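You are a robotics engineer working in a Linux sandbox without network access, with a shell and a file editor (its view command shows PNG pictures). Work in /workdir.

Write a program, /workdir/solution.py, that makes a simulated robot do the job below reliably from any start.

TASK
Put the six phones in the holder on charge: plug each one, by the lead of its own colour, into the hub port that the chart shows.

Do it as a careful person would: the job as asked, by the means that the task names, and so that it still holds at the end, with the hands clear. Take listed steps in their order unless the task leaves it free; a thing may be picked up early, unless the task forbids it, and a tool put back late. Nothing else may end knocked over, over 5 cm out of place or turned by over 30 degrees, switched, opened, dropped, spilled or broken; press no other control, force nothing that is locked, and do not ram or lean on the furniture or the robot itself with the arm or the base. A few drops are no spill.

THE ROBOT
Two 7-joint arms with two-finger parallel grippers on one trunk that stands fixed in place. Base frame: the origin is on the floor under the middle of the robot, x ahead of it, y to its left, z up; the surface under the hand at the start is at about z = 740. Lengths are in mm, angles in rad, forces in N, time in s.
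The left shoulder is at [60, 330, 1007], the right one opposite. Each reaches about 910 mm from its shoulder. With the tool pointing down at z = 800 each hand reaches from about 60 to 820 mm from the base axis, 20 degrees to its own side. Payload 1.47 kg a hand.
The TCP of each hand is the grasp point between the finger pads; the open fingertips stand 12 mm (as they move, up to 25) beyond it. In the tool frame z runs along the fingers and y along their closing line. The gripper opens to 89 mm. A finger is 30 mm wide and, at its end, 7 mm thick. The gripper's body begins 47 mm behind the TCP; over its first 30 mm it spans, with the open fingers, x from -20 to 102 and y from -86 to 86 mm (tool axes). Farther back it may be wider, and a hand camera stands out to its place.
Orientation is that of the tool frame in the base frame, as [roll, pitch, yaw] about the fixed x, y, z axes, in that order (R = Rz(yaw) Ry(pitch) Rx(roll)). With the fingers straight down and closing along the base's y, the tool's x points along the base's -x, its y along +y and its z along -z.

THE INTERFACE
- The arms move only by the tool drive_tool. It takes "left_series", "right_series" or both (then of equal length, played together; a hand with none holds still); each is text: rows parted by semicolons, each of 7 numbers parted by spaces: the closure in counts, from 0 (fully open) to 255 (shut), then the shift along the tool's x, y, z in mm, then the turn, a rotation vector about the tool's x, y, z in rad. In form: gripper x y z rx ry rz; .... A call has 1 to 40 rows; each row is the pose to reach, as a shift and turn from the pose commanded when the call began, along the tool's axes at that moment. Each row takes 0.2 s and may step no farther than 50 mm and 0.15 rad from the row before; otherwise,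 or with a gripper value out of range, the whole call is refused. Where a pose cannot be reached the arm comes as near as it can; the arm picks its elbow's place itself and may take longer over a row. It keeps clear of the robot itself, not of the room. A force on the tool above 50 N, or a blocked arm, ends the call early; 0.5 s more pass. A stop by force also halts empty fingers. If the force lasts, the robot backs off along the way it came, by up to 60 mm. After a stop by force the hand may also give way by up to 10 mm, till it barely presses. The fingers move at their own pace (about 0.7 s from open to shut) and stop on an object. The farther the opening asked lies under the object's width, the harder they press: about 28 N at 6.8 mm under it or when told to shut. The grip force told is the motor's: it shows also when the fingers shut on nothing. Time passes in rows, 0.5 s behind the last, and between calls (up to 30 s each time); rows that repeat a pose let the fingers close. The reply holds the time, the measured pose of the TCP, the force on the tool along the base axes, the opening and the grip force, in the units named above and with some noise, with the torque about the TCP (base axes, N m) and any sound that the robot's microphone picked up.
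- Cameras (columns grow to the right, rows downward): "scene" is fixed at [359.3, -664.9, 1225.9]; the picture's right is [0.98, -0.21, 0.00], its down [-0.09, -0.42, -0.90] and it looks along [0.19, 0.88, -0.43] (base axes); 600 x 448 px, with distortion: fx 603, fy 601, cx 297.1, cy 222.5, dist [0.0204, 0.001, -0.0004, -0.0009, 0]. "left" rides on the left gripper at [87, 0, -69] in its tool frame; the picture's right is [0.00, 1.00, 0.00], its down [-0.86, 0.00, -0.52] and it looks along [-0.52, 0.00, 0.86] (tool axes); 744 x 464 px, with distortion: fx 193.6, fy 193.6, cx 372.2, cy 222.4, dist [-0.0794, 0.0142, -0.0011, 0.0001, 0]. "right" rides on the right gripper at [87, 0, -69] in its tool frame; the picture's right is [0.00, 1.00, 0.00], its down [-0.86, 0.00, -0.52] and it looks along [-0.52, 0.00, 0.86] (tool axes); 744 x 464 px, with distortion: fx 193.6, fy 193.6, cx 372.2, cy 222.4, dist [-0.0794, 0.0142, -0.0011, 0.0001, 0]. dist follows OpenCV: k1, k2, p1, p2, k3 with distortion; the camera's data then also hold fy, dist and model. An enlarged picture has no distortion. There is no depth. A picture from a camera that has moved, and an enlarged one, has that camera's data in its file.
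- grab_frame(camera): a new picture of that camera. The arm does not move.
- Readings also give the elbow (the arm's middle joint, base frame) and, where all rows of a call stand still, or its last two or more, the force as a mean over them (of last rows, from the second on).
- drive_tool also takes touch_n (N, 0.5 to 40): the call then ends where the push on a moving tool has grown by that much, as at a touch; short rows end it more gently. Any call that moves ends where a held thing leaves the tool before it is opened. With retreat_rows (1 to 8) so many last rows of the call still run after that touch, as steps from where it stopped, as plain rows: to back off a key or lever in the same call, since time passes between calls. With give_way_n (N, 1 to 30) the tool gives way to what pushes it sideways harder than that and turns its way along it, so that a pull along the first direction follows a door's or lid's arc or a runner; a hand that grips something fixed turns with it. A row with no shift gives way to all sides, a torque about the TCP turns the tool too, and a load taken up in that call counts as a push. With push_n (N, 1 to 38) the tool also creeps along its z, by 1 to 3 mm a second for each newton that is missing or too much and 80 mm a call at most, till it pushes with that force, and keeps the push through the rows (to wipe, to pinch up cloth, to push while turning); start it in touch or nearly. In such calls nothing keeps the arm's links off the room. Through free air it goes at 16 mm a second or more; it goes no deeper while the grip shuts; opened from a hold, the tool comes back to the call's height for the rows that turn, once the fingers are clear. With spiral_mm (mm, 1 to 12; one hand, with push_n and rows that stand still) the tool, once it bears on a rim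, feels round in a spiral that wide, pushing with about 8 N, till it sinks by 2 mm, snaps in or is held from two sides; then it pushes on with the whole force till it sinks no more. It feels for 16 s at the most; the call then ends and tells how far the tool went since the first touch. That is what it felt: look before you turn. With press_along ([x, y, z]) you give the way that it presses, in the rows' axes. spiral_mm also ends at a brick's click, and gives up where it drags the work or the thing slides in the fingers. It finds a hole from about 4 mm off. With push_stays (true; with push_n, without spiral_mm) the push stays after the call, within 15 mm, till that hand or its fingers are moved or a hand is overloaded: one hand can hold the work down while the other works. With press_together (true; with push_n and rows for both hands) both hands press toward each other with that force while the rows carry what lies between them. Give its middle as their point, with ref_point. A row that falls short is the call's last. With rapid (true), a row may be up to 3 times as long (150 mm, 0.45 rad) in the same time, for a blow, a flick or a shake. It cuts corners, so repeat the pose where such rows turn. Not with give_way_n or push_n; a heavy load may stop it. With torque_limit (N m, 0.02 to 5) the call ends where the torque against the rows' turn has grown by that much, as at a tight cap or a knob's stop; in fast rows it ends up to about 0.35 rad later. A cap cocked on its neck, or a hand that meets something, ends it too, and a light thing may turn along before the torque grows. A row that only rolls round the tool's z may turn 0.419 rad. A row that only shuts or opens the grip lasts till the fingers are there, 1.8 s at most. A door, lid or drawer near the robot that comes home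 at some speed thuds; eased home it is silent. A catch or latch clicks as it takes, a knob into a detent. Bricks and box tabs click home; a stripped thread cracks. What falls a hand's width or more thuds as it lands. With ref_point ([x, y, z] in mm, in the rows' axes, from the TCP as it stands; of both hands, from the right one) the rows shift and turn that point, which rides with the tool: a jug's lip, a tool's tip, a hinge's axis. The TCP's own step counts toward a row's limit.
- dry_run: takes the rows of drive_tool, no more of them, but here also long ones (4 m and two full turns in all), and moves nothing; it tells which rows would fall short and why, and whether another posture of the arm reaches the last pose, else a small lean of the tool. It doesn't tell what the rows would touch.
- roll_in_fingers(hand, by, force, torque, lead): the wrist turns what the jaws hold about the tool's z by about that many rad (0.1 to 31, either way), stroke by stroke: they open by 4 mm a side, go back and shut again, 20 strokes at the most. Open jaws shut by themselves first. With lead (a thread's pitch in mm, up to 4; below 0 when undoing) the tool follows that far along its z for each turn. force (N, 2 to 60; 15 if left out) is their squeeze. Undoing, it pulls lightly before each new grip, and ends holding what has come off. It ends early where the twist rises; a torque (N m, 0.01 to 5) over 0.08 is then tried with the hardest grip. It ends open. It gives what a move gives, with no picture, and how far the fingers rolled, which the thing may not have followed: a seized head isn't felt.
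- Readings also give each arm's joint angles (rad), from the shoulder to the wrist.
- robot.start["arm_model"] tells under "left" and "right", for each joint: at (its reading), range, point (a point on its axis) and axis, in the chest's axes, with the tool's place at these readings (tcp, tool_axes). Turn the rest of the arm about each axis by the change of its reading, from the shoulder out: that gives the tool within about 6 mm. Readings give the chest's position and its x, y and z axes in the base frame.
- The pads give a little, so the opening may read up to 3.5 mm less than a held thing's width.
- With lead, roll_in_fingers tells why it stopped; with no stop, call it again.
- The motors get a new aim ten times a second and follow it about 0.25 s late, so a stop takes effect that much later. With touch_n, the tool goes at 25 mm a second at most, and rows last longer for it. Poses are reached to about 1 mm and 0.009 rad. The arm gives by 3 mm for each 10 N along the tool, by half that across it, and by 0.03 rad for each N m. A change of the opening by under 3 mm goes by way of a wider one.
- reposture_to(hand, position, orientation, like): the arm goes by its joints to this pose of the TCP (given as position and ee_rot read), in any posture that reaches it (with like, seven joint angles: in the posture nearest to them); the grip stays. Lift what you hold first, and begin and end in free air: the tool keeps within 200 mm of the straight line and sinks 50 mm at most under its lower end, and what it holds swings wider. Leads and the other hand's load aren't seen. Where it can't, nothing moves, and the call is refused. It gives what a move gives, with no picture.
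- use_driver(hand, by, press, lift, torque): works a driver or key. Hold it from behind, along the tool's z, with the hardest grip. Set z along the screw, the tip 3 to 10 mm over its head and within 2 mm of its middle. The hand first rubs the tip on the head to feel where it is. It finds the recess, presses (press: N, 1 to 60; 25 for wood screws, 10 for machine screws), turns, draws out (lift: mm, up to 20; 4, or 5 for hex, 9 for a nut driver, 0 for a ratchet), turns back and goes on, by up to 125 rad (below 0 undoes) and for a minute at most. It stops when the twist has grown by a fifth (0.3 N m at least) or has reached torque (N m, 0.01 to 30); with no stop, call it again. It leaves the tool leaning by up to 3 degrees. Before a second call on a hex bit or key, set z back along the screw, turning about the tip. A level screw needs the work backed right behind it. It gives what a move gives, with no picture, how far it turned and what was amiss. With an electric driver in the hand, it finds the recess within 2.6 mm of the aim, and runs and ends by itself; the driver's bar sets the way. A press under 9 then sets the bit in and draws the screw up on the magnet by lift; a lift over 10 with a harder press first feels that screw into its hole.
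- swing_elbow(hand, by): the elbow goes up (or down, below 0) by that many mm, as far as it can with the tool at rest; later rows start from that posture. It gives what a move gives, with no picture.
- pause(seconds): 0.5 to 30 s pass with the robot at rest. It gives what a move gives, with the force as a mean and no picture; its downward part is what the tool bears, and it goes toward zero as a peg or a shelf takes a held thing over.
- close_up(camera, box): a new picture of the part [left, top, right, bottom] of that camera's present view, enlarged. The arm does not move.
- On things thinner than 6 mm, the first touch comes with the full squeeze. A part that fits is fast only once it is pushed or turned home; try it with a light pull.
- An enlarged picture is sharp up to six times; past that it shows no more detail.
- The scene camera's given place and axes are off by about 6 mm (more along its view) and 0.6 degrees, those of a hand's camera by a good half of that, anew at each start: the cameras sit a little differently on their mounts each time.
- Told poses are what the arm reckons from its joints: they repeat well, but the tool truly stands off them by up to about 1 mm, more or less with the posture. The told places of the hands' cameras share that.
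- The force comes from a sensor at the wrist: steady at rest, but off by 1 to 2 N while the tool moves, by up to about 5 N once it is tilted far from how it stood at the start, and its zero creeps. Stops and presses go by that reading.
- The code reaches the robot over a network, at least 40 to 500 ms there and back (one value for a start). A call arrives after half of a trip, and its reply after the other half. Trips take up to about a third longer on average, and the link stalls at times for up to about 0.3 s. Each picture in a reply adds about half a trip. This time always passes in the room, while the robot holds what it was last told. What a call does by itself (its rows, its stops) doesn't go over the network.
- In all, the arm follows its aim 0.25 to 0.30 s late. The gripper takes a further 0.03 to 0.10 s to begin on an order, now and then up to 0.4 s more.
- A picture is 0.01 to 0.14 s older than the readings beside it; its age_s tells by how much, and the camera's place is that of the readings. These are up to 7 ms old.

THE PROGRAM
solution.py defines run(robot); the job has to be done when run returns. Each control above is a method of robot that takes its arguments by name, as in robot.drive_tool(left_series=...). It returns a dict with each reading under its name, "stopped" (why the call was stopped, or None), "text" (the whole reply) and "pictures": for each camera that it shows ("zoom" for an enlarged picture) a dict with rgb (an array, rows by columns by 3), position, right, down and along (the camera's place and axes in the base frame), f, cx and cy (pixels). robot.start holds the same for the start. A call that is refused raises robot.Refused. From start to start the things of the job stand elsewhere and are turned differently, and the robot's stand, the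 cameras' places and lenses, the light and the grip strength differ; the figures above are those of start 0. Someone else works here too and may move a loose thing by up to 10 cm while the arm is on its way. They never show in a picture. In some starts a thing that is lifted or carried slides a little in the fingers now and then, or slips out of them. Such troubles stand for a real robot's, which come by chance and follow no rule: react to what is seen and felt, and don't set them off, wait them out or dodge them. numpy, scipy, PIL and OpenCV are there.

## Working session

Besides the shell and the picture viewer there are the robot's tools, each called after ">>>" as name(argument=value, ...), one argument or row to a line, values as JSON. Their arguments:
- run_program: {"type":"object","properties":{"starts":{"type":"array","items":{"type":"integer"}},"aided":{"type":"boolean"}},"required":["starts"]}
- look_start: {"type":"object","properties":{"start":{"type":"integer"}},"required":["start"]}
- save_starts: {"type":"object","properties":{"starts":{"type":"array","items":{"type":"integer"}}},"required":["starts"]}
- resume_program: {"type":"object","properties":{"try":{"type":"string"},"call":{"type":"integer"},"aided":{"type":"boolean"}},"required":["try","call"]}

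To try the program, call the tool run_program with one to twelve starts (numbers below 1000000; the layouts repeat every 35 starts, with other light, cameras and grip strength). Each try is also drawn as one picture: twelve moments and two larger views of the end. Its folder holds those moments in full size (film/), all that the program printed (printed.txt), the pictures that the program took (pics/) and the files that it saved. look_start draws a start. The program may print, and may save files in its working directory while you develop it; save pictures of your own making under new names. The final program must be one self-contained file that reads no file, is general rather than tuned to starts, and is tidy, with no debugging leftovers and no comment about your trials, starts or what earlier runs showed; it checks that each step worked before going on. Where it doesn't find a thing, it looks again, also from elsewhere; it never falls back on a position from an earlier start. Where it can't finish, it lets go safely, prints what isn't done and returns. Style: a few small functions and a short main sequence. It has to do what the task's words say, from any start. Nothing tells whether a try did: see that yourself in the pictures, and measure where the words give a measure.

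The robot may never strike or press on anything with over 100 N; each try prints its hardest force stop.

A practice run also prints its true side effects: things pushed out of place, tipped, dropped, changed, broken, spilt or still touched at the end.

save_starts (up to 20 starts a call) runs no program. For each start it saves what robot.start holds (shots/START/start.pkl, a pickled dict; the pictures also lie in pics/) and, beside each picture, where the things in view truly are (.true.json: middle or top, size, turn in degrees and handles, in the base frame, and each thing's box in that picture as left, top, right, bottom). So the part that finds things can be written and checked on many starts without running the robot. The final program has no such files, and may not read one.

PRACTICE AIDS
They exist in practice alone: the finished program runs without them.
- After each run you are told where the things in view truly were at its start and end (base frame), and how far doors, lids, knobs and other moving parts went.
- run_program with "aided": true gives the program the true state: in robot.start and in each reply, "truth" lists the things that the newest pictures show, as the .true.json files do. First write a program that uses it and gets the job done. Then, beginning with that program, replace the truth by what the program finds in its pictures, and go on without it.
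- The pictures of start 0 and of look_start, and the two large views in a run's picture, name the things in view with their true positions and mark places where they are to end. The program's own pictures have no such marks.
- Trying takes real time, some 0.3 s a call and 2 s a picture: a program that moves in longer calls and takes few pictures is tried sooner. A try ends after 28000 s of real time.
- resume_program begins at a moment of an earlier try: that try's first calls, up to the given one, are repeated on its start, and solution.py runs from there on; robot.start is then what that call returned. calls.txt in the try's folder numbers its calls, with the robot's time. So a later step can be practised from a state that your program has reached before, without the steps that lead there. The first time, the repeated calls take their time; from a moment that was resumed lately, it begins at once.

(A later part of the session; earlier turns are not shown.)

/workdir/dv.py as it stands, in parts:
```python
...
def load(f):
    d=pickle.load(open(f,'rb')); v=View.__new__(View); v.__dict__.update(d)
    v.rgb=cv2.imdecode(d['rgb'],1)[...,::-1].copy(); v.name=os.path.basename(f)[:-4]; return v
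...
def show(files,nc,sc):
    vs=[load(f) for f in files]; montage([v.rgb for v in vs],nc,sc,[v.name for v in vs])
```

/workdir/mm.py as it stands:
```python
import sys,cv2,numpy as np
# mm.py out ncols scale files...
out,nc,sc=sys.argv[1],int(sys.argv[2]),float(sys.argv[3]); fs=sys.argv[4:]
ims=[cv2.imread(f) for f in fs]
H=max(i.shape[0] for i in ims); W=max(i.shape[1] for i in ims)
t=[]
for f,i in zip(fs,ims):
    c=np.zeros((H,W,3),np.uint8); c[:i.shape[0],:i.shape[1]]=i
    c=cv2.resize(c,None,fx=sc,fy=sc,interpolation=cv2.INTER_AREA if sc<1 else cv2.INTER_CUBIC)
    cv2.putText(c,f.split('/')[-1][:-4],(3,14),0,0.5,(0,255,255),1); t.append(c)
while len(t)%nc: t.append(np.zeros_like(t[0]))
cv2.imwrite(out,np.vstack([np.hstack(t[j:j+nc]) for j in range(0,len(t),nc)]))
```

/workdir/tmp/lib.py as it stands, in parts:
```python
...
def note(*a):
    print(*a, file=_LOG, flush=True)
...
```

```bash
cd /workdir; for f in src/*.py; do echo "=== $f"; cat $f; done; cat mk.sh dv.py ex.py
```

```text
=== src/a_head.py
import itertools

import cv2
import numpy as np
from scipy.optimize import least_squares, linear_sum_assignment, minimize
from scipy.spatial.transform import Rotation as Rot

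X, Y, Z = np.eye(3)
TABLE = 740.0


def unit(v):
    return np.asarray(v, float) / np.linalg.norm(v)


def turn(vector):
    return Rot.from_rotvec(vector).as_matrix()


def frame(z, x):
    """The rotation with this z axis whose x axis lies nearest to x."""
    z = unit(z)
    x = unit(x - z * np.dot(x, z))
    return np.column_stack([x, np.cross(z, x), z])


=== src/b_arm.py
class Chain:
    """Kinematics of one arm."""

    def __init__(self, start, side):
        model = start["arm_model"][side]
        chest, origin = np.array(start["chest axes"]).T, np.array(start["chest position"])
        self.zero, self.range = np.array(model["at"]), np.array(model["range"])
        self.points = np.array(model["point"]) @ chest.T + origin
        self.axes = np.array([unit(chest @ a) for a in model["axis"]])
        self.tcp, self.tool = chest @ model["tcp"] + origin, chest @ np.array(model["tool_axes"]).T

    def forward(self, q):
        R, t, points, axes = np.eye(3), np.zeros(3), [], []
        for point, axis, step in zip(self.points, self.axes, turn(self.axes * (q - self.zero)[:, None])):
            points.append(R @ point + t)
            axes.append(R @ axis)
            t, R = t + R @ (point - step @ point), R @ step
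        return R @ self.tcp + t, R @ self.tool, np.array(points), np.array(axes)

    def inverse(self, p, R, seed):
        """Joints near the seed and clear of their limits for a pose, and how far they miss it."""
        q, low, high = seed.copy(), self.range[:, 0] + 0.3, self.range[:, 1] - 0.3
        stay = np.array([1, 1, 4, 1, 1, 1, 1.0])
        for _ in range(50):
            at, tool, points, axes = self.forward(q)
            miss = np.r_[p - at, 300 * Rot.from_matrix(R @ tool.T).as_rotvec()]
            J = np.vstack([np.cross(axes, at - points).T, 300 * axes.T])
            over = np.clip(q, low, high) - q
            H = J.T @ J + np.diag(stay + 400 * (over != 0) + 30)
            step = np.linalg.solve(H, J.T @ miss + stay * (seed - q) + 400 * over)
            q = q + step * min(1, 0.5 / np.abs(step).max())
            if np.abs(step).max() < 1e-3:
                break
        return q, np.linalg.norm(miss)

    def strain(self, q):
        """How awkward a posture is: near a limit, wrist straight, elbow or wrist low or far out."""
        points = self.forward(q)[2]
        room = np.minimum(q - self.range[:, 0], self.range[:, 1] - q)
        shortfalls = [*(6 * (0.45 - room)), 8 * (0.45 - abs(q[5])), (1080 - points[3, 2]) / 50,
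                      (abs(points[3, 1]) - 400) / 25, (TABLE + 110 - points[5, 2]) / 15]
        return np.sum(np.maximum(shortfalls, 0) ** 2) + 0.3 * q[2] ** 2

    def postures(self, p, R):
        """All distinct postures that reach a pose."""
        wrist = p - 247 * R[:, 2] - self.points[0]
        heading = np.arctan2(wrist[1], wrist[0]) * self.axes[0, 2]
        found = []
        for q5, q6 in ((0, 1), (0, -0.7), (1.7, 0.9), (-1.7, 0.9)):
            seed = np.array([heading, 0.2, 0, 1.9, q5, q6, 0])
            _, tool, _, axes = self.forward(seed)
            roll = np.arctan2(np.cross(tool[:, 0], R[:, 0]) @ axes[6], tool[:, 0] @ R[:, 0])
            for seed[6] in [roll] + [roll - 2 * np.pi * np.sign(roll)] * int(abs(roll) > 2.3):
                q, miss = self.inverse(p, R, seed)
                legal = (q > self.range[:, 0] + 0.1).all() and (q < self.range[:, 1] - 0.1).all()
                if miss < 1.5 and legal and all(np.abs(q - other).max() > 0.3 for other in found):
                    found.append(q)
        return found

    def steps(self, q0, q1, depth=3):
        """Postures from q0 to q1 between which the fingertips stay near the straight line."""
        ends = (self.forward(q0)[0] + self.forward(q1)[0]) / 2
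        q = (q0 + q1) / 2
        if depth == 0 or (np.linalg.norm(self.forward(q)[0] - ends) < 25 and np.abs(q1 - q0).max() < 2.5):
            return [q1]
        for _ in range(6):
            at, _, points, axes = self.forward(q)
            J = np.cross(axes[:4], at - points[:4]).T
            q[:4] += J.T @ np.linalg.solve(J @ J.T + 2000 * np.eye(3), ends - at)
        q = np.clip(q, self.range[:, 0] + 0.1, self.range[:, 1] - 0.1)
        return self.steps(q0, q, depth - 1) + self.steps(q, q1, depth - 1)


class Hand:
    """One arm with its gripper and camera."""

    def __init__(self, robot, side):
        self.robot, self.side, self.chain = robot, side, Chain(robot.start, side)
        self.closure, self.mount = 0, np.zeros(6)
        self.read(robot.start)

    def read(self, reply):
        get = lambda name: np.array(reply[f"{self.side}_{name}"], float)
        self.p, self.R = get("position"), Rot.from_euler("xyz", get("ee_rot")).as_matrix()
        self.q, self.force, self.width = get("joint angles"), get("force"), float(get("width"))
        self.stopped = reply["stopped"]
        self.reply = reply #DEV

    def move(self, p, R=None, opening=None, step=40.0, rest=0, **options):
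        """A straight move of the TCP, after which `rest` rows stand still."""
        if opening is not None:
            self.closure = int(np.clip(round(255 * (1 - opening / 88.7)), 0, 255))
        shift = self.R.T @ (p - self.p)
        spin = Rot.from_matrix(self.R.T @ (self.R if R is None else R)).as_rotvec()
        count = int(min(40 - rest, max(np.linalg.norm(shift) / step, np.linalg.norm(spin) / 0.14) + 1))
        shares = [*np.linspace(0, 1, count + 1)[1:], *[1] * rest]
        rows = [f"{self.closure} " + " ".join(f"{v:.4f}" for v in s * np.r_[shift, spin]) for s in shares]
        self.read(self.robot.drive_tool(**{f"{self.side}_series": "; ".join(rows)}, **options))
        log('move', self, p, R, options) #DEV

    def travel(self, p, R, then=None):
        """A move through free air into the best posture for a pose (and for the pose that follows)."""
        options = self.chain.postures(p, R)
        if not options:
            return False
        cost = lambda q: self.chain.strain(q) + 0.15 * np.abs(q - self.q).sum()
        for q in self.chain.steps(self.q, min(options, key=cost)):
            at, tool = self.chain.forward(q)[:2]
            self.read(self.robot.reposture_to(hand=self.side, position=at.tolist(), like=q.tolist(),
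                                              orientation=Rot.from_matrix(tool).as_euler("xyz").tolist()))
            log('repo', self, at, tool, np.round(q - self.q, 2)) #DEV
        return True

    def look(self, points=None, margin=8):
        """A picture: the whole view, or an enlargement that holds the given points."""
        if points is None:
            return View(self.robot.grab_frame(camera=self.side)["pictures"][self.side], self)
        lens = self.robot.start["pictures"][self.side]
        pixels = View(lens, self, riding=True).project(points)
        size = np.array(np.shape(lens["rgb"])[1::-1], float)
        half = size * np.clip(np.max((np.ptp(pixels, axis=0) / 2 + margin) / size), 1 / 12, 1 / 2)
        middle = np.clip((pixels.min(0) + pixels.max(0)) / 2, half, size - half)
        box = [int(round(v)) for v in (*(middle - half), *(middle + half))]
        return View(self.robot.close_up(camera=self.side, box=box)["pictures"]["zoom"], self)


=== src/c_view.py
class View:
    """A picture of a hand's camera, placed with the correction of that camera's mount."""

    def __init__(self, picture, hand, riding=False):
        self.rgb = np.asarray(picture["rgb"])
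        self.focal = np.array([picture["f"], picture.get("fy", picture["f"])])
        self.centre = np.array([picture["cx"], picture["cy"]])
        self.dist = np.array(picture.get("dist", np.zeros(5)), float)
        self.told = np.array(picture["position"]), np.column_stack([picture[k] for k in ("right", "down", "along")])
        if riding:
            start = hand.robot.start
            back = hand.R @ Rot.from_euler("xyz", start[f"{hand.side}_ee_rot"]).as_matrix().T
            self.told = hand.p + back @ (self.told[0] - start[f"{hand.side}_position"]), back @ self.told[1]
        self.place(hand.mount)
        self.tool = hand.p.copy(), hand.R.copy() #DEV

    def place(self, mount):
        self.eye, self.axes = self.told[0] + self.told[1] @ mount[:3], self.told[1] @ turn(mount[3:])
        return self

    def project(self, points):
        local = (np.asarray(points, float) - self.eye) @ self.axes
        xy = local[..., :2] / np.maximum(local[..., 2:], 1)
        r2 = np.minimum((xy ** 2).sum(-1, keepdims=True), 9)
        k1, k2, p1, p2, _ = self.dist
        xy = xy * (1 + k1 * r2 + k2 * r2 ** 2 + 2 * (xy @ [p2, p1])[..., None]) + r2 * [p2, p1]
        return xy * self.focal + self.centre

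    def rays(self, pixels):
        xy = (np.asarray(pixels, float).reshape(-1, 2) - self.centre) / self.focal
        xy = cv2.undistortPoints(xy[:, None], np.eye(3), self.dist)[:, 0]
        rays = np.c_[xy, np.ones(len(xy))] @ self.axes.T
        return rays / np.linalg.norm(rays, axis=1, keepdims=True)

    def at_height(self, pixels, z):
        rays = self.rays(pixels)
        return self.eye + rays * (z - self.eye[2]) / rays[:, 2:]

    def sample(self, points, image=None):
        uv = self.project(points).astype(np.float32)
        return cv2.remap(self.rgb if image is None else image, uv[..., 0], uv[..., 1], cv2.INTER_LINEAR)


def sheet(middle, half_height, half_width, step, up=X, left=Y):
    """A grid of points in a plane, laid out like a picture of it."""
    rows = np.arange(half_height, -half_height - step / 2, -step)[:, None, None]
    columns = np.arange(half_width, -half_width - step / 2, -step)[None, :, None]
    return middle + rows * up + columns * left


=== src/d_hub.py
def grey(rgb):
    return rgb.astype(np.float32).min(-1)


def find_hub(view):
    """Rough middle of the hub's row of ports, and how well it matches."""
    grid = sheet(np.array([560, 60, TABLE + 36]), 240, 400, 2.0)
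    image = grey(view.sample(grid))
    model = sheet(np.zeros(3), 56, 124, 2.0)
    x, y = model[..., 0], model[..., 1]
    pattern = ((x > -40) & (x < 30) & (abs(y) < 106)).astype(np.float32)
    pattern[(abs(x) < 4) & (abs(y) < 94) & (abs(y % 34 - 17) < 7)] = -1
    match = cv2.matchTemplate(image, pattern, cv2.TM_CCOEFF_NORMED)
    _, score, _, (column, row) = cv2.minMaxLoc(match)
    return grid[row + len(model) // 2, column + model.shape[1] // 2], score


=== src/dev.py
import pickle, time
_T0 = time.time()
_LOG = open('log.txt', 'w') if __name__ != 'lib' else None
def note(*a):
    print(*a, file=_LOG, flush=True)
def log(kind, h, p, R, extra=''):
    e = '' if R is None else np.round(Rot.from_matrix(h.R.T @ R).as_rotvec(), 3)
    note(f"{kind} {h.side[0]} t={h.reply['t']} rt={time.time()-_T0:.0f} p={h.p} err={np.round(h.p - p, 1)} {e} F={h.force} w={h.width} q={np.round(h.q,2)} {extra}", (h.stopped or '')[:160])
def dump(name, v, **kw):
    d = dict(v.__dict__); ok, d['rgb'] = cv2.imencode('.png', v.rgb[..., ::-1]); d.update(kw)
    pickle.dump(d, open(name + '.pkl', 'wb'))


#!/bin/bash
cd /workdir; cat src/a_head.py src/dev.py src/[b-y]_*.py $1 > solution.py
import pickle, glob, sys, os, numpy as np, cv2, importlib.util
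sys.path.insert(0,'/workdir')
src=''.join(open(f).read() for f in ['/workdir/src/a_head.py','/workdir/src/dev.py']+sorted(glob.glob('/workdir/src/[b-y]_*.py')))
open('/workdir/tmp/lib.py','w').write(src)
sys.path.insert(0,'/workdir/tmp')
from lib import *
import lib
np.set_printoptions(precision=2,suppress=True,linewidth=170)
def load(f):
    d=pickle.load(open(f,'rb')); v=View.__new__(View); v.__dict__.update(d)
    v.rgb=cv2.imdecode(d['rgb'],1)[...,::-1].copy(); v.name=os.path.basename(f)[:-4]; return v
def montage(ims,nc,sc=1.0,names=None,out='/workdir/tmp/a.png'):
    H=max(i.shape[0] for i in ims); W=max(i.shape[1] for i in ims); t=[]
    for k,i in enumerate(ims):
        if i.ndim==2: i=np.dstack([i]*3)
        c=np.zeros((H,W,3),np.uint8); c[:i.shape[0],:i.shape[1]]=i
        c=cv2.resize(c,None,fx=sc,fy=sc,interpolation=cv2.INTER_AREA if sc<1 else cv2.INTER_CUBIC)
        if names: cv2.putText(c,str(names[k]),(3,14),0,0.5,(255,255,0),1)
        t.append(c)
    while len(t)%nc: t.append(np.zeros_like(t[0]))
    cv2.imwrite(out,np.vstack([np.hstack(t[j:j+nc]) for j in range(0,len(t),nc)])[...,::-1])
def show(files,nc,sc):
    vs=[load(f) for f in files]; montage([v.rgb for v in vs],nc,sc,[v.name for v in vs])
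TH=np.radians(17)
def grip_frame(a,n,th=TH):
    return frame(a*np.sin(th)-n*np.cos(th), -a*np.cos(th)-n*np.sin(th))
CAM=np.array([87,0,-69.])
def aim(eye,target,flip=True):
    along=unit(target-eye); up=unit(X-along*(along@X)) if flip else unit(-X+along*(along@X))
    R=frame(0.857*along+0.516*up, 0.857*up-0.516*along)
    return eye-R@CAM, R
def run(robot):
    H={s:Hand(robot,s) for s in ('left','right')}
    truth={t['name']:t for t in robot.start['truth']}
    pickle.dump(truth,open('truth.pkl','wb'))
    park=lambda h: h.travel(np.array([400,370*(1 if h.side=='left' else -1),1000.]),frame([.1,0,-1],X))
    park(H['left'])
    hub=None
    for s in ('right','left'):
        h=H[s]; sg=1 if s=='left' else -1
        if hub is None:
            h.travel(*aim(np.array([480,0,1040.]),np.array([480,0,740.])))
            v=h.look(); hub,score=find_hub(v); note('hub',hub,score); dump('over',v)
        row=hub+np.array([[-40,110,0],[-40,-110,0],[10,110,0],[10,-110,0]])
        for k,(eye,tg,flip) in enumerate([([-60,sg*70,200],[-60,sg*70,0],True),([-110,sg*20,190],[30,sg*20,0],True)]):
            h.travel(*aim(hub+eye,hub+tg,flip)); dump(f'{s}_hub{k}',h.look(row),hub=hub)
        if s=='right':
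            h.travel(*aim(hub+[0,0,290],hub+[330,0,50]))
            dump('chart',h.look(hub+np.array([[290,280,80],[290,-280,80],[370,0,370]])),hub=hub); dump('chartfull',h.look(),hub=hub)
        for k,dy in enumerate((sg*10,sg*110)):
            h.travel(*aim(hub+[100,dy,290],hub+[130,dy,0]))
            dump(f'{s}_ph{k}',h.look(hub+np.array([[160,sg*230,100],[160,-sg*10,100]])),hub=hub)
        for k,(dx,dy) in enumerate(((-50,sg*230),(30,sg*130))):
            h.travel(*aim(hub+[dx,dy,250],hub+[dx,dy,0]))
            dump(f'{s}_table{k}',h.look(hub+np.array([[-120,dy+200,-32],[220,dy+200,-32],[-120,dy-200,-32],[220,dy-200,-32]]),0),hub=hub)
        h.travel(hub+[-10,sg*60,130],grip_frame(X,Z,0.1)); dump(f'{s}_hub2',h.look(row),hub=hub)
        for c in (('red','blue','green') if s=='left' else ('yellow','white')):
            for kind in ('wide','small'):
                t=truth[f'{c} {kind} plug']; yaw=np.radians(t['yaw']+90); a=np.array([np.cos(yaw),np.sin(yaw),0]); C=np.array(t['centre'])
                R=grip_frame(a,Z); p=C-a*12-R@[15,0,24.]+Z*55
                h.move(np.array([*h.p[:2],920]))
                if not h.travel(np.array([*p[:2],920]),R): print('UNREACH'); continue
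                h.move(p,R,opening=40)
                dump(f'pre_{c}_{kind}',h.look([C+a*35,C-a*35]),truth=t,hub=hub)
        h.move(np.array([*h.p[:2],930]),opening=89)
        park(h)
```

View /workdir/start0/pics/000_scene.png

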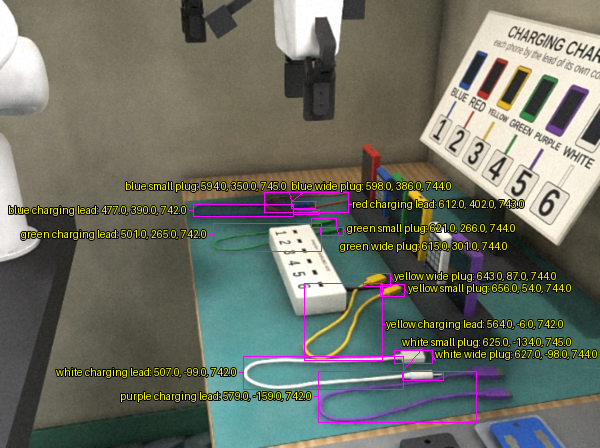

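```bash
cd /workdir; ls runs/008_start2 runs/006_start0 runs/006_start0/pics; cat runs/006_start0/calls.txt | cut -c1-220; cat runs/006_start0/printed.txt | cut -c1-200 | tail -30
```

```text
runs/006_start0:
calls.txt
film
film.png
p0.pkl
p0.png
p0z.pkl
p0z.png
p1.pkl
p1.png
p1z.pkl
p1z.png
p2z.pkl
p2z.png
p3.pkl
p3.png
p3z.pkl
p3z.png
pics
printed.txt
s1.pkl
s1.png
s2.pkl
s2.png
s3.pkl
s3.png
s4.pkl
s4.png
s5.pkl
s5.png
solution.py

runs/006_start0/pics:
000_left.json
000_left.png
000_right.json
000_right.png
000_scene.json
000_scene.png
003_right.json
003_right.png
004_zoom.json
004_zoom.png
009_right.json
009_right.png
010_zoom.json
010_zoom.png
012_zoom.json
012_zoom.png
013_scene.json
013_scene.png
015_scene.json
015_scene.png
017_scene.json
017_scene.png
019_scene.json
019_scene.png
021_scene.json
021_scene.png
022_right.json
022_right.png
023_zoom.json
023_zoom.png

runs/008_start2:
calls.txt
chart.pkl
chartfull.pkl
film
film.png
left_hub0.pkl
left_hub1.pkl
left_hub2.pkl
left_ph0.pkl
left_ph1.pkl
left_table0.pkl
left_table1.pkl
log.txt
over.pkl
pics
pre_blue_small.pkl
pre_blue_wide.pkl
pre_green_small.pkl
pre_green_wide.pkl
pre_red_small.pkl
pre_red_wide.pkl
pre_white_small.pkl
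pre_white_wide.pkl
pre_yellow_small.pkl
pre_yellow_wide.pkl
printed.txt
right_hub0.pkl
right_hub1.pkl
right_hub2.pkl
right_ph0.pkl
right_ph1.pkl
right_table0.pkl
right_table1.pkl
solution.py
truth.pkl
1 1.2 s drive_tool
2 3.6 s drive_tool
3 3.7 s grab_frame
4 3.9 s close_up
5 6.1 s drive_tool
6 7.1 s drive_tool
7 8.3 s drive_tool
8 8.5 s grab_frame
9 8.6 s close_up
10 10.5 s drive_tool
11 10.6 s close_up
12 10.8 s grab_frame
13 12.8 s drive_tool
14 13.0 s grab_frame
15 16.1 s drive_tool
16 16.2 s grab_frame
17 19.5 s drive_tool
18 19.6 s grab_frame
19 20.6 s drive_tool
20 20.8 s grab_frame
21 20.9 s grab_frame
22 21.1 s close_up
right_width: 16.0
right_grip_force: 28.3
right_joint angles: [0.265, 0.487, 0.171, 1.887, -0.454, 0.562, -2.236]
right_elbow: [234.0, -272.9, 1241.8]
right joints allow a turn about the tool's z of: [6.283, -1.047]
chest position: [-0.1, -0.1, 1007.0]
chest axes: [[1.0, 0.0, 0.0], [0.0, 1.0, 0.0], [0.0, 0.0, 1.0]]
go right 3 t 12.8 p [572.9 -67.9 900. ] err [ 0.8 -0.8  0.7] [ 0.002 -0.004  0.002] F [0.0, -0.1, -0.6] w 16.0 stop None [] rt 3.3
go right 12 t 16.1 p [552.6 -36.6 899.1] err [ 0.5  0.5 -0.2] [ 0.005 -0.003 -0.006] F [0.2, -0.1, -0.4] w 16.0 stop None [] rt 5.7
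[0.524, 0.272, 0.072, 1.974, -0.342, 0.695, -0.593]
go right 13 t 19.5 p [518.7  41.3 887.9] err [-1.  -0.5 -0.1] [-0.003  0.001  0.002] F [0.5, -0.6, 0.1] w 16.0 stop None [] rt 6.2
[1.208, 0.379, -0.29, 2.178, -1.911, 0.89, 2.599]
go right 2 t 20.6 p [520.1  42.3 818.3] err [0.4 0.5 0.3] [-0.005  0.003  0.003] F [0.0, -0.4, -0.1] w 16.0 stop None [] rt 2.9
p3z (462, 744, 3) {'position': array([480.8,  42. , 922.1]), 'right': array([ 0.0041, -1.    ,  0.0036]), 'down': array([-0.7477, -0.0054, -0.664 ]), 'along': array([ 0.664 ,  0.    , -0.7477]), 'f': 
{'name': 'red charging lead', 'centre': [612.0, 402.0, 743.0], 'corners': [[532.0, 418.0, 745.0], [536.0, 376.0, 744.0], [712.0, 390.0, 744.0], [707.0, 426.0, 744.0]], 'top_z': 746.0}
{'name': 'red wide plug', 'centre': [728.0, 427.0, 744.0], 'size': [16.0, 9.0, 46.0], 'yaw': -86.0, 'tilt': 90, 'foot_top_z': [740.0, 749.0]}
{'name': 'red small plug', 'centre': [730.0, 391.0, 744.0], 'size': [13.0, 8.0, 42.0], 'yaw': -86.0, 'tilt': 90, 'foot_top_z': [740.0, 748.0]}
{'name': 'blue charging lead', 'centre': [477.0, 390.0, 742.0], 'corners': [[391.0, 392.0, 742.0], [572.0, 354.0, 745.0], [577.0, 390.0, 744.0], [401.0, 425.0, 742.0]], 'top_z': 745.0}
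{'name': 'blue wide plug', 'centre': [598.0, 386.0, 744.0], 'size': [16.0, 9.0, 46.0], 'yaw': -101.0, 'tilt': 90, 'foot_top_z': [740.0, 749.0]}
{'name': 'blue small plug', 'centre': [594.0, 350.0, 745.0], 'size': [10.0, 10.0, 49.0], 'yaw': -101.0, 'tilt': 90, 'foot_top_z': [740.0, 750.0]}
{'name': 'green charging lead', 'centre': [501.0, 265.0, 742.0], 'corners': [[416.0, 267.0, 742.0], [422.0, 239.0, 742.0], [603.0, 263.0, 744.0], [595.0, 298.0, 744.0]], 'top_z': 744.0}
{'name': 'green wide plug', 'centre': [615.0, 301.0, 744.0], 'size': [16.0, 9.0, 46.0], 'yaw': -81.0, 'tilt': 90, 'foot_top_z': [740.0, 749.0]}
{'name': 'green small plug', 'centre': [621.0, 266.0, 744.0], 'size': [13.0, 8.0, 42.0], 'yaw': -81.0, 'tilt': 90, 'foot_top_z': [740.0, 748.0]}
{'name': 'yellow charging lead', 'centre': [564.0, -6.0, 742.0], 'corners': [[500.0, -56.0, 742.0], [517.0, -75.0, 742.0], [639.0, 47.0, 744.0], [624.0, 79.0, 744.0]], 'top_z': 744.0}
{'name': 'yellow wide plug', 'centre': [643.0, 87.0, 744.0], 'size': [16.0, 9.0, 46.0], 'yaw': -68.0, 'tilt': 90, 'foot_top_z': [740.0, 749.0]}
{'name': 'yellow small plug', 'centre': [656.0, 54.0, 744.0], 'size': [13.0, 8.0, 42.0], 'yaw': -68.0, 'tilt': 90, 'foot_top_z': [740.0, 748.0]}
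{'name': 'white charging lead', 'centre': [535.0, 28.0, 775.0], 'corners': [[476.0, 64.0, 746.0], [617.0, -87.0, 745.0], [617.0, -87.0, 745.0], [539.0, 85.0, 823.0]], 'top_z': 859.0}
{'name': 'white wide plug', 'centre': [545.0, 42.0, 814.0], 'size': [16.0, 9.0, 46.0], 'yaw': 91.0, 'tilt': 1, 'foot_top_z': [791.0, 837.0]}
{'name': 'white small plug', 'centre': [632.0, -104.0, 745.0], 'size': [10.0, 10.0, 49.0], 'yaw': -139.0, 'tilt': 90, 'foot_top_z': [738.0, 752.0]}
{'name': 'purple charging lead', 'centre': [579.0, -159.0, 742.0], 'corners': [[500.0, -145.0, 742.0], [499.0, -177.0, 742.0], [674.0, -177.0, 744.0], [680.0, -142.0, 744.0]], 'top_z': 744.0}
```

```bash
cd /workdir; python3 -c "
from dv import *
show([f'runs/008_start2/{n}.pkl' for n in ['over','right_table0','right_table1','right_ph0','right_hub0','chart']],2,1.0)
"; cat runs/006_start0/solution.py | tail -60
```

```text
        return R@s.tcp+t, R@s.R, np.array(pts), np.array(axs)
    def ik(s,p,R,q0,pref=None,it=80):
        q=np.array(q0,float)
        for k in range(it):
            P,Q,pts,axs=s.fk(q)
            e=np.r_[(p-P)/300,Rot.from_matrix(R@Q.T).as_rotvec()]
            J=np.vstack([np.cross(axs,P-pts).T/300,axs.T])
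            Ji=J.T@np.linalg.inv(J@J.T+1e-3*np.eye(6))
            dq=Ji@e
            if pref is not None and k<it-15:
                g=(pref-q)*np.array([0,0,1,0,0.3,0,0])*0.3
                dq+=g-Ji@J@g
            dq*=min(1,0.4/(np.abs(dq).max()+1e-9))
            q=np.clip(q+dq,s.lim[:,0]+0.05,s.lim[:,1]-0.05)
            if np.abs(dq).max()<1e-4: break
        return q, np.linalg.norm(e)*300
TH=np.radians(17)
def grip_frame(a,n,th=TH):
    a=np.array(a,float); n=np.array(n,float)
    return frame(a*np.sin(th)-n*np.cos(th), -a*np.cos(th)-n*np.sin(th))
def run(robot):
    b=Bot(robot); h='right'
    T={t['name']:t for t in robot.start['truth']}
    t=T['white wide plug']; yaw=np.radians(t['yaw']+90); a=np.array([np.cos(yaw),np.sin(yaw),0]); Z=np.array([0,0,1.])
    c=np.array(t['centre'])
    b.go('left',[([400,450,1080],frame([0,0,-1],[-1,0,0]))])
    R=grip_frame(a,Z)
    front=c+a*19   # body front
    corner=front-a*31; corner[2]=740
    p=corner-R@np.array([15,0,24.])
    b.go(h,[(p+Z*80,R),(p+Z*20,R)],grip=175)
    pic=b.snap('p0',h); u,v=project(pic,c); b.zoom('p0z',h,[u-100,v-62,u+100,v+62])
    b.go(h,[(p-Z*5,R)],touch_n=3,step=4)
    q,_=pose(b.r,h); print('touch',q-p)
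    p=q+Z*1.0
    b.go(h,[(p,R)],hold=1)
    b.go(h,[(p,R)],grip=255,hold=2)
    print(b.r['text'])
    pic=b.snap('p1',h); u,v=project(pic,c); b.zoom('p1z',h,[u-62,v-39,u+62,v+39])
    b.go(h,[(p+Z*60,R)])
    b.zoom('p2z',h,[u-62,v-39,u+62,v+39])
    b.snap('s1','scene')
    tip_t=R.T@(front+a*8-p); print('tip in tool',tip_t)
    R2=grip_frame(-Z,[-1,0,0])
    port=np.array([545,42,776.])
    p2=port+Z*60-R2@tip_t
    Rm=R@Rot.from_rotvec([0,0,np.pi/2]).as_matrix()
    print(b.r['right_joint angles'], b.r['text'])
    b.go(h,[(p+Z*130+[-50,30,0],R)])
    b.snap('s2','scene')
    b.go(h,[(p+Z*130+[-70,60,0],Rm)])
    print(b.r['right_joint angles'])
    b.snap('s3','scene')
    b.go(h,[(p2+Z*20,R2)])
    print(b.r['right_joint angles'])
    b.snap('s4','scene')
    b.go(h,[(p2-Z*50,R2)])
    b.snap('s5','scene')
    b.snap('p3',h); b.zoom('p3z',h,[u-62,v-19,u+62,v+59])
    for t in b.r.get('truth',[]): print(t)
```

View /workdir/tmp/a.png

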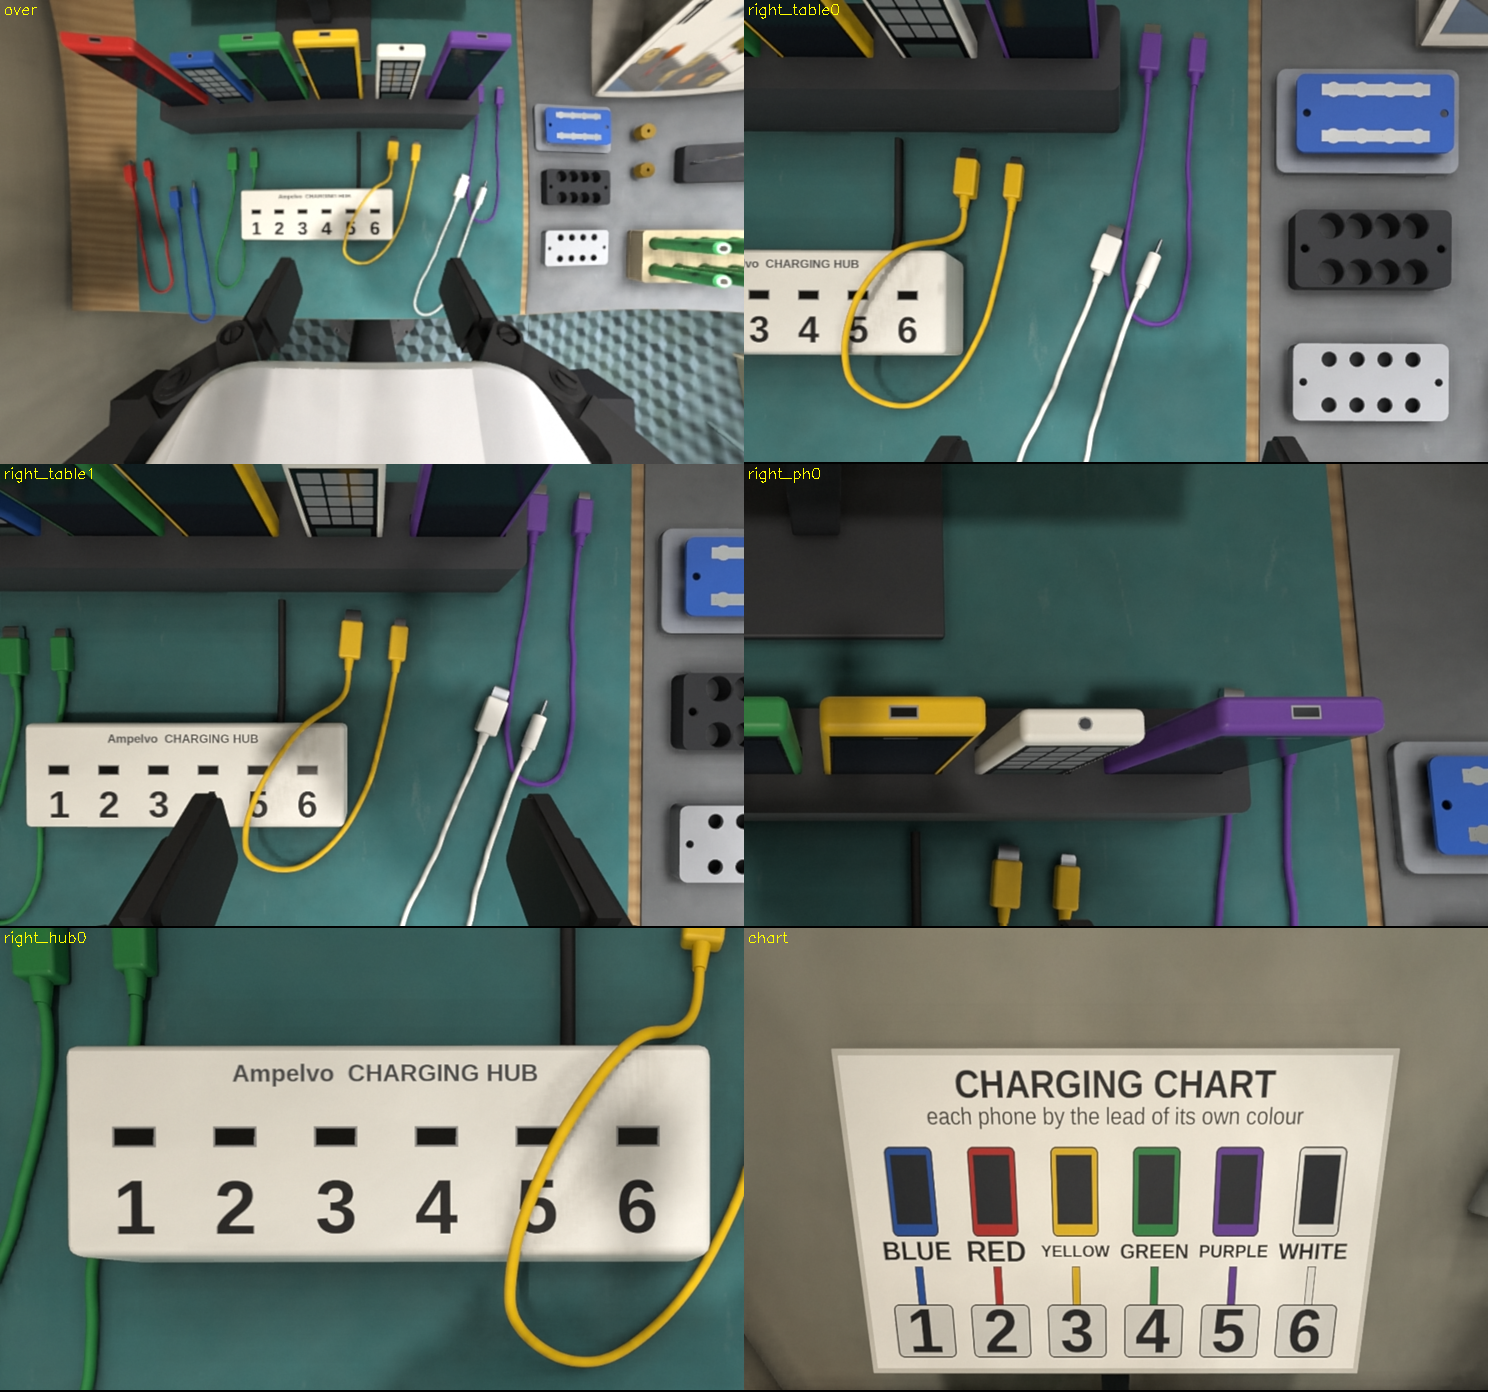

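```bash
cd /workdir; python3 mm.py tmp/a.png 2 1.0 runs/006_start0/p3z.png runs/006_start0/p3.png runs/006_start0/p2z.png runs/006_start0/s5.png; python3 -c "
import pickle
d=pickle.load(open('shots/0/start.pkl','rb')); print(d.keys()); print(d['arm_model'])
"; cat shots/0/pics/000_right.true.json | head -c 1500
```

```text
dict_keys(['stopped', 'text', 't', 'left_position', 'left_ee_rot', 'left_force', 'left_wrist_torque', 'left_width', 'left_grip_force', 'left_joint angles', 'left_elbow', 'right_position', 'right_ee_rot', 'right_force', 'right_wrist_torque', 'right_width', 'right_grip_force', 'right_joint angles', 'right_elbow', 'chest position', 'chest axes', 'pictures', 'arm_model'])
{'left': {'at': [-1.75283, -1.20864, 0.82624, 2.04029, 0.85155, 1.98985, 2.18533], 'range': [[-3.05433, 3.05433], [-2.02458, 2.05949], [-3.05433, 3.05433], [-0.05236, 3.15905], [-3.05433, 3.05433], [-1.65806, 3.10669], [-3.05433, 3.05433]], 'point': [[60.0, 330.0, 0.0], [60.0, 330.0, 0.0], [109.6, 60.5, 103.8], [145.3, 79.9, 137.1], [362.2, 284.6, 322.4], [362.2, 284.6, 322.4], [406.2, 346.3, 225.3]], 'axis': [[0.0, 0.0, -1.0], [-0.9835, -0.181, 0.0], [-0.1693, 0.9197, -0.3542], [-0.7136, 0.1335, 0.6877], [-0.5297, -0.7453, -0.4049], [-0.8151, 0.5793, -0.0002], [0.0011, 0.0019, 1.0]], 'slides': [False, False, False, False, False, False, False], 'tcp': [406.0, 346.0, 75.5], 'tool_axes': [[-1.0, 0.0033, 0.0011], [0.0033, 1.0, -0.0019], [-0.0011, -0.0019, -1.0]]}, 'right': {'at': [0.3098, 0.22829, 0.34331, 1.50395, -0.07871, 1.42209, -2.48378], 'range': [[-3.05433, 3.05433], [-2.02458, 2.05949], [-3.05433, 3.05433], [-0.05236, 3.15905], [-3.05433, 3.05433], [-1.65806, 3.10669], [-3.05433, 3.05433]], 'point': [[60.0, -330.0, 0.0], [60.0, -330.0, 0.0], [123.2, -309.8, 285.4], [163.6, -278.3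, 274.2], [444.7, -69.3, 300.1], [444.7, -69.3, 300.1], [505.0, -23.0, 203.1]], 'axis': [[0.0, 0.0, 1.0], [-0.3049, 0.9524, 0.0], [0.2156, 0.069, 0.974], [-0.5994, 0.7968, 0.0762], [0.7835, 0.6036, -0.1476], [-0.6104, 0.7921, -0.0015], [0.0014, -0.0008, -1.0]], 'slides': [False, False, False, False, False, False, False], 'tcp': [505.2, -23.1, 53.3], 'tool_axes': [[-1.0, 0.0012, -0.0014], [0.0012, 1.0, -0.0008], [0.0014, -0.0008, -1.0]]}}
{"time_s": 0.0, "things": [{"name": "red charging lead", "centre": [612.0, 402.0, 743.0], "corners": [[532.0, 418.0, 745.0], [536.0, 376.0, 744.0], [712.0, 390.0, 744.0], [707.0, 426.0, 744.0]], "top_z": 746.0, "box": [530, 172, 575, 241]}, {"name": "red wide plug", "centre": [728.0, 427.0, 744.0], "size": [16.0, 9.0, 46.0], "yaw": -86.0, "tilt": 90, "foot_top_z": [740.0, 749.0], "box": [534, 241, 545, 255]}, {"name": "red small plug", "centre": [730.0, 391.0, 744.0], "size": [13.0, 8.0, 42.0], "yaw": -86.0, "tilt": 90, "foot_top_z": [740.0, 748.0]}, {"name": "blue charging lead", "centre": [477.0, 390.0, 742.0], "corners": [[391.0, 392.0, 742.0], [572.0, 354.0, 745.0], [577.0, 390.0, 744.0], [401.0, 425.0, 742.0]], "top_z": 745.0, "box": [536, 96, 613, 196]}, {"name": "blue wide plug", "centre": [598.0, 386.0, 744.0], "size": [16.0, 9.0, 46.0], "yaw": -101.0, "tilt": 90, "foot_top_z": [740.0, 749.0], "box": [539, 195, 554, 213]}, {"name": "blue small plug", "centre": [594.0, 350.0, 745.0], "size": [10.0, 10.0, 49.0], "yaw": -101.0, "tilt": 90, "foot_top_z": [740.0, 750.0], "box": [527, 192, 541, 212]}, {"name": "green charging lead", "centre": [501.0, 265.0, 742.0], "corners": [[416.0, 267.0, 742.0], [422.0, 239.0, 742.0], [603.0, 263.0, 744.0], [595.0, 298.0, 744.0]], "top_z": 744.0, "box": [494, 108, 534, 205]}, {"name": "green wide plug",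 "centre": [615.0, 301.0, 744.0], "size": [16.0, 9.0, 46.0], "yaw": -81.0, "tilt": 90, "foot_top_z": [740.0, 749.0], "box": [507, 202, 5
```

View /workdir/tmp/a.png

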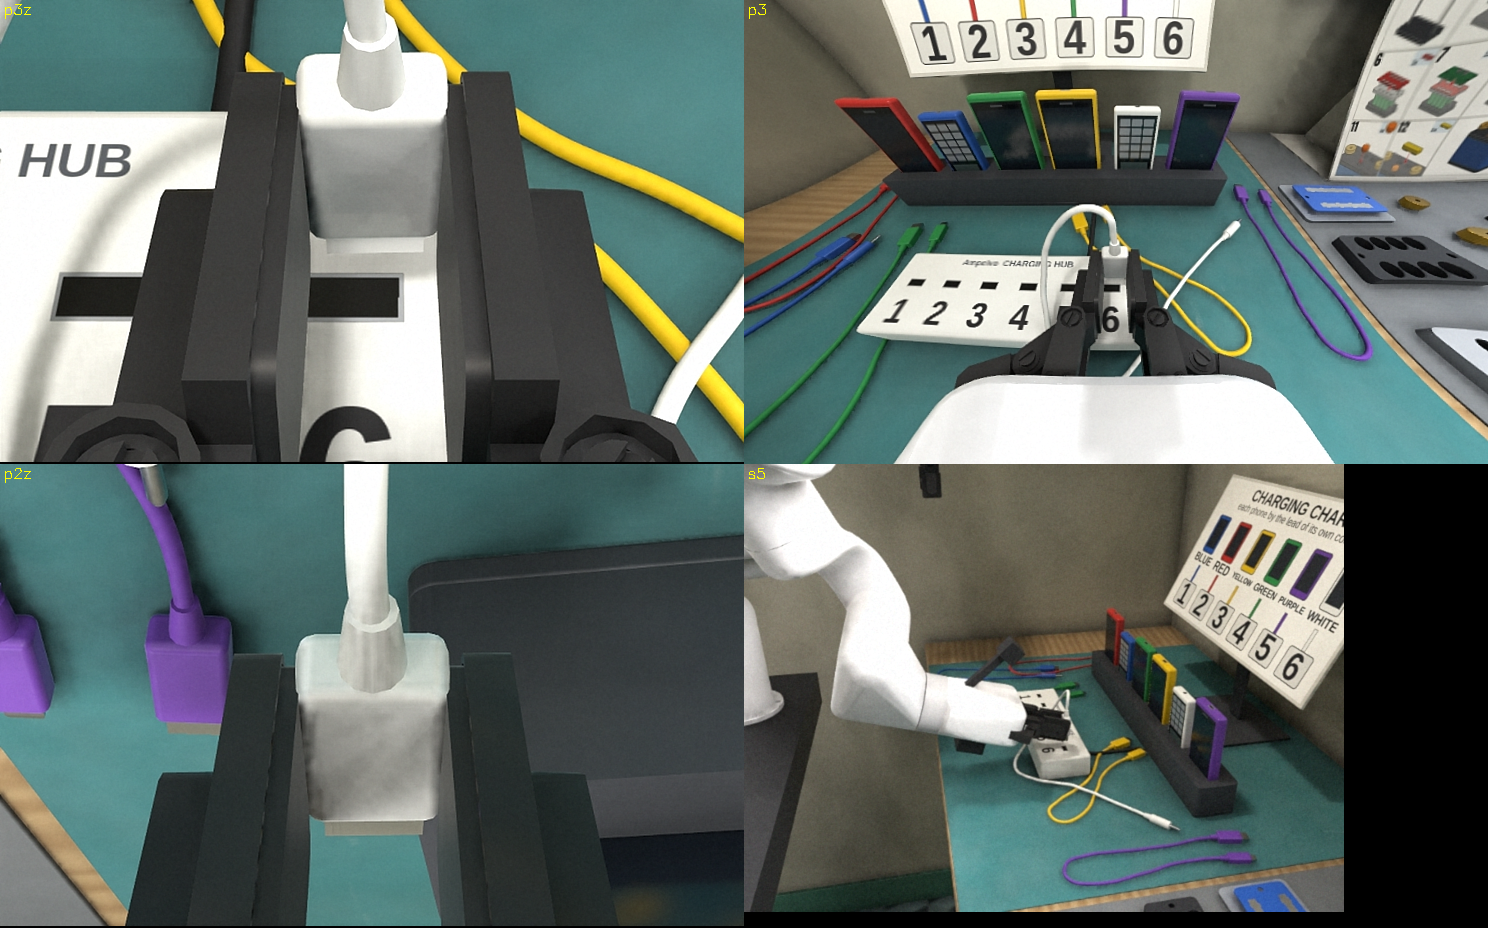

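```bash
cd /workdir; python3 -c "
import pickle,numpy as np
d=pickle.load(open('runs/006_start0/p3z.pkl','rb'))
print({k:v for k,v in d.items() if k!='rgb'})
def pt(u,v,z):
    r=np.array(d['right'])*(u-d['cx'])/d['f']+np.array(d['down'])*(v-d['cy'])/d['f']+np.array(d['along']); p=np.array(d['position']); return p+r*(z-p[2])/r[2]
for u,v in [(55,318),(62,276),(399,276),(400,318)]: print(pt(u,v,775.5))
for u,v in [(326,253),(424,253)]: print(pt(u,v,791))
"
cat > t1.py <<'E'
def run(robot):
    note(list(robot.start.keys()))
    r=robot.start
    def rd(r): return np.array(r['right_position']), Rot.from_euler('xyz',r['right_ee_rot']).as_matrix()
    def mv(d,g=255,n=1,rest=0,**o):
        nonlocal r
        p,R=rd(r); s=R.T@np.array(d,float)
        rows=[f"{g} "+" ".join(f"{v:.3f}" for v in s*k/n)+" 0 0 0" for k in list(range(1,n+1))+[n]*rest]
        r=robot.drive_tool(right_series='; '.join(rows),**o)
        t=[t for t in r.get('truth',[]) if t['name']=='white wide plug']
        note(d,o,'t',r['t'],'p',r['right_position'],'F',r['right_force'],'T',r['right_wrist_torque'],'w',r['right_width'],r['stopped'],t and (t[0]['centre'],t[0]['tilt']), [l for l in r['text'].split('\n') if 'sound' in l or 'hear' in l or 'click' in l])
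    def pic(n):
        z=robot.close_up(camera='right',box=[310,230,434,308]); cv2.imwrite(n+'.png',np.asarray(z['pictures']['zoom']['rgb'])[...,::-1])
        note([t for t in z.get('truth',[]) if t['name']=='white wide plug'])
    mv([0,1.5,-10],rest=2); pic('a0')
    for k in range(12):
        mv([0,0,-1.5],rest=2)
        if r['right_force'][2]>15 or r['right_force'][2]<-15: break
    note(r['text']); pic('a1')
    for k in range(4):
        mv([0,0,1.5],rest=2)
    pic('a2')
E
./mk.sh t1.py
```

```text
{'position': array([480.8,  42. , 922.1]), 'right': array([ 0.0041, -1.    ,  0.0036]), 'down': array([-0.7477, -0.0054, -0.664 ]), 'along': array([ 0.664 ,  0.    , -0.7477]), 'f': 1108.7, 'cx': 379.0, 'cy': -84.0, 'age_s': 0.017}
[538.8313537   85.00563041 775.5       ]
[544.65630865  85.19968404 775.5       ]
[544.91852086  38.98767591 775.5       ]
[539.08635795  38.9002059  775.5       ]
[541.06056117  48.37240849 791.        ]
[541.13080366  36.16854775 791.        ]
```

>>> resume_program(
  try="006_start0",
  call=22,
  aided=true,
)

```text
start 0: the program ran to its end; ended at 43 s after 20 calls; force stops 0; side effects: ch white lead a is still touched; picture: runs/009_start0/film.png
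truly, at the start (base frame, mm): red charging lead middle [612.0, 402.0, 743.0]; red wide plug middle [728.0, 427.0, 744.0], turned -86.0 degrees; red small plug middle [730.0, 391.0, 744.0], turned -86.0 degrees; blue charging lead middle [477.0, 390.0, 742.0]; blue wide plug middle [598.0, 386.0, 744.0], turned -101.0 degrees; blue small plug middle [594.0, 350.0, 745.0], turned -101.0 degrees; green charging lead middle [501.0, 265.0, 742.0]; green wide plug middle [615.0, 301.0, 744.0], turned -81.0 degrees; green small plug middle [621.0, 266.0, 744.0], turned -81.0 degrees; yellow charging lead middle [564.0, -6.0, 742.0]; yellow wide plug middle [643.0, 87.0, 744.0], turned -68.0 degrees; yellow small plug middle [656.0, 54.0, 744.0], turned -68.0 degrees; white charging lead middle [507.0, -99.0, 742.0]; white wide plug middle [627.0, -98.0, 744.0], turned -98.0 degrees; white small plug middle [625.0, -134.0, 745.0], turned -98.0 degrees; purple charging lead middle [579.0, -159.0, 742.0]
truly, at the end (base frame, mm): red charging lead middle [612.0, 402.0, 743.0]; red wide plug middle [728.0, 427.0, 744.0], turned -86.0 degrees; red small plug middle [730.0, 391.0, 744.0], turned -86.0 degrees; blue charging lead middle [477.0, 390.0, 742.0]; blue wide plug middle [598.0, 386.0, 744.0], turned -101.0 degrees; blue small plug middle [594.0, 350.0, 745.0], turned -101.0 degrees; green charging lead middle [501.0, 265.0, 742.0]; green wide plug middle [615.0, 301.0, 744.0], turned -81.0 degrees; green small plug middle [621.0, 266.0, 744.0], turned -81.0 degrees; yellow charging lead middle [564.0, -6.0, 742.0]; yellow wide plug middle [643.0, 87.0, 744.0], turned -68.0 degrees; yellow small plug middle [656.0, 54.0, 744.0], turned -68.0 degrees; white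 charging lead middle [530.0, 32.0, 769.0]; white wide plug middle [544.0, 45.0, 792.0], turned 91.0 degrees; white small plug middle [629.0, -98.0, 745.0], turned -140.0 degrees; purple charging lead middle [579.0, -159.0, 742.0]
```

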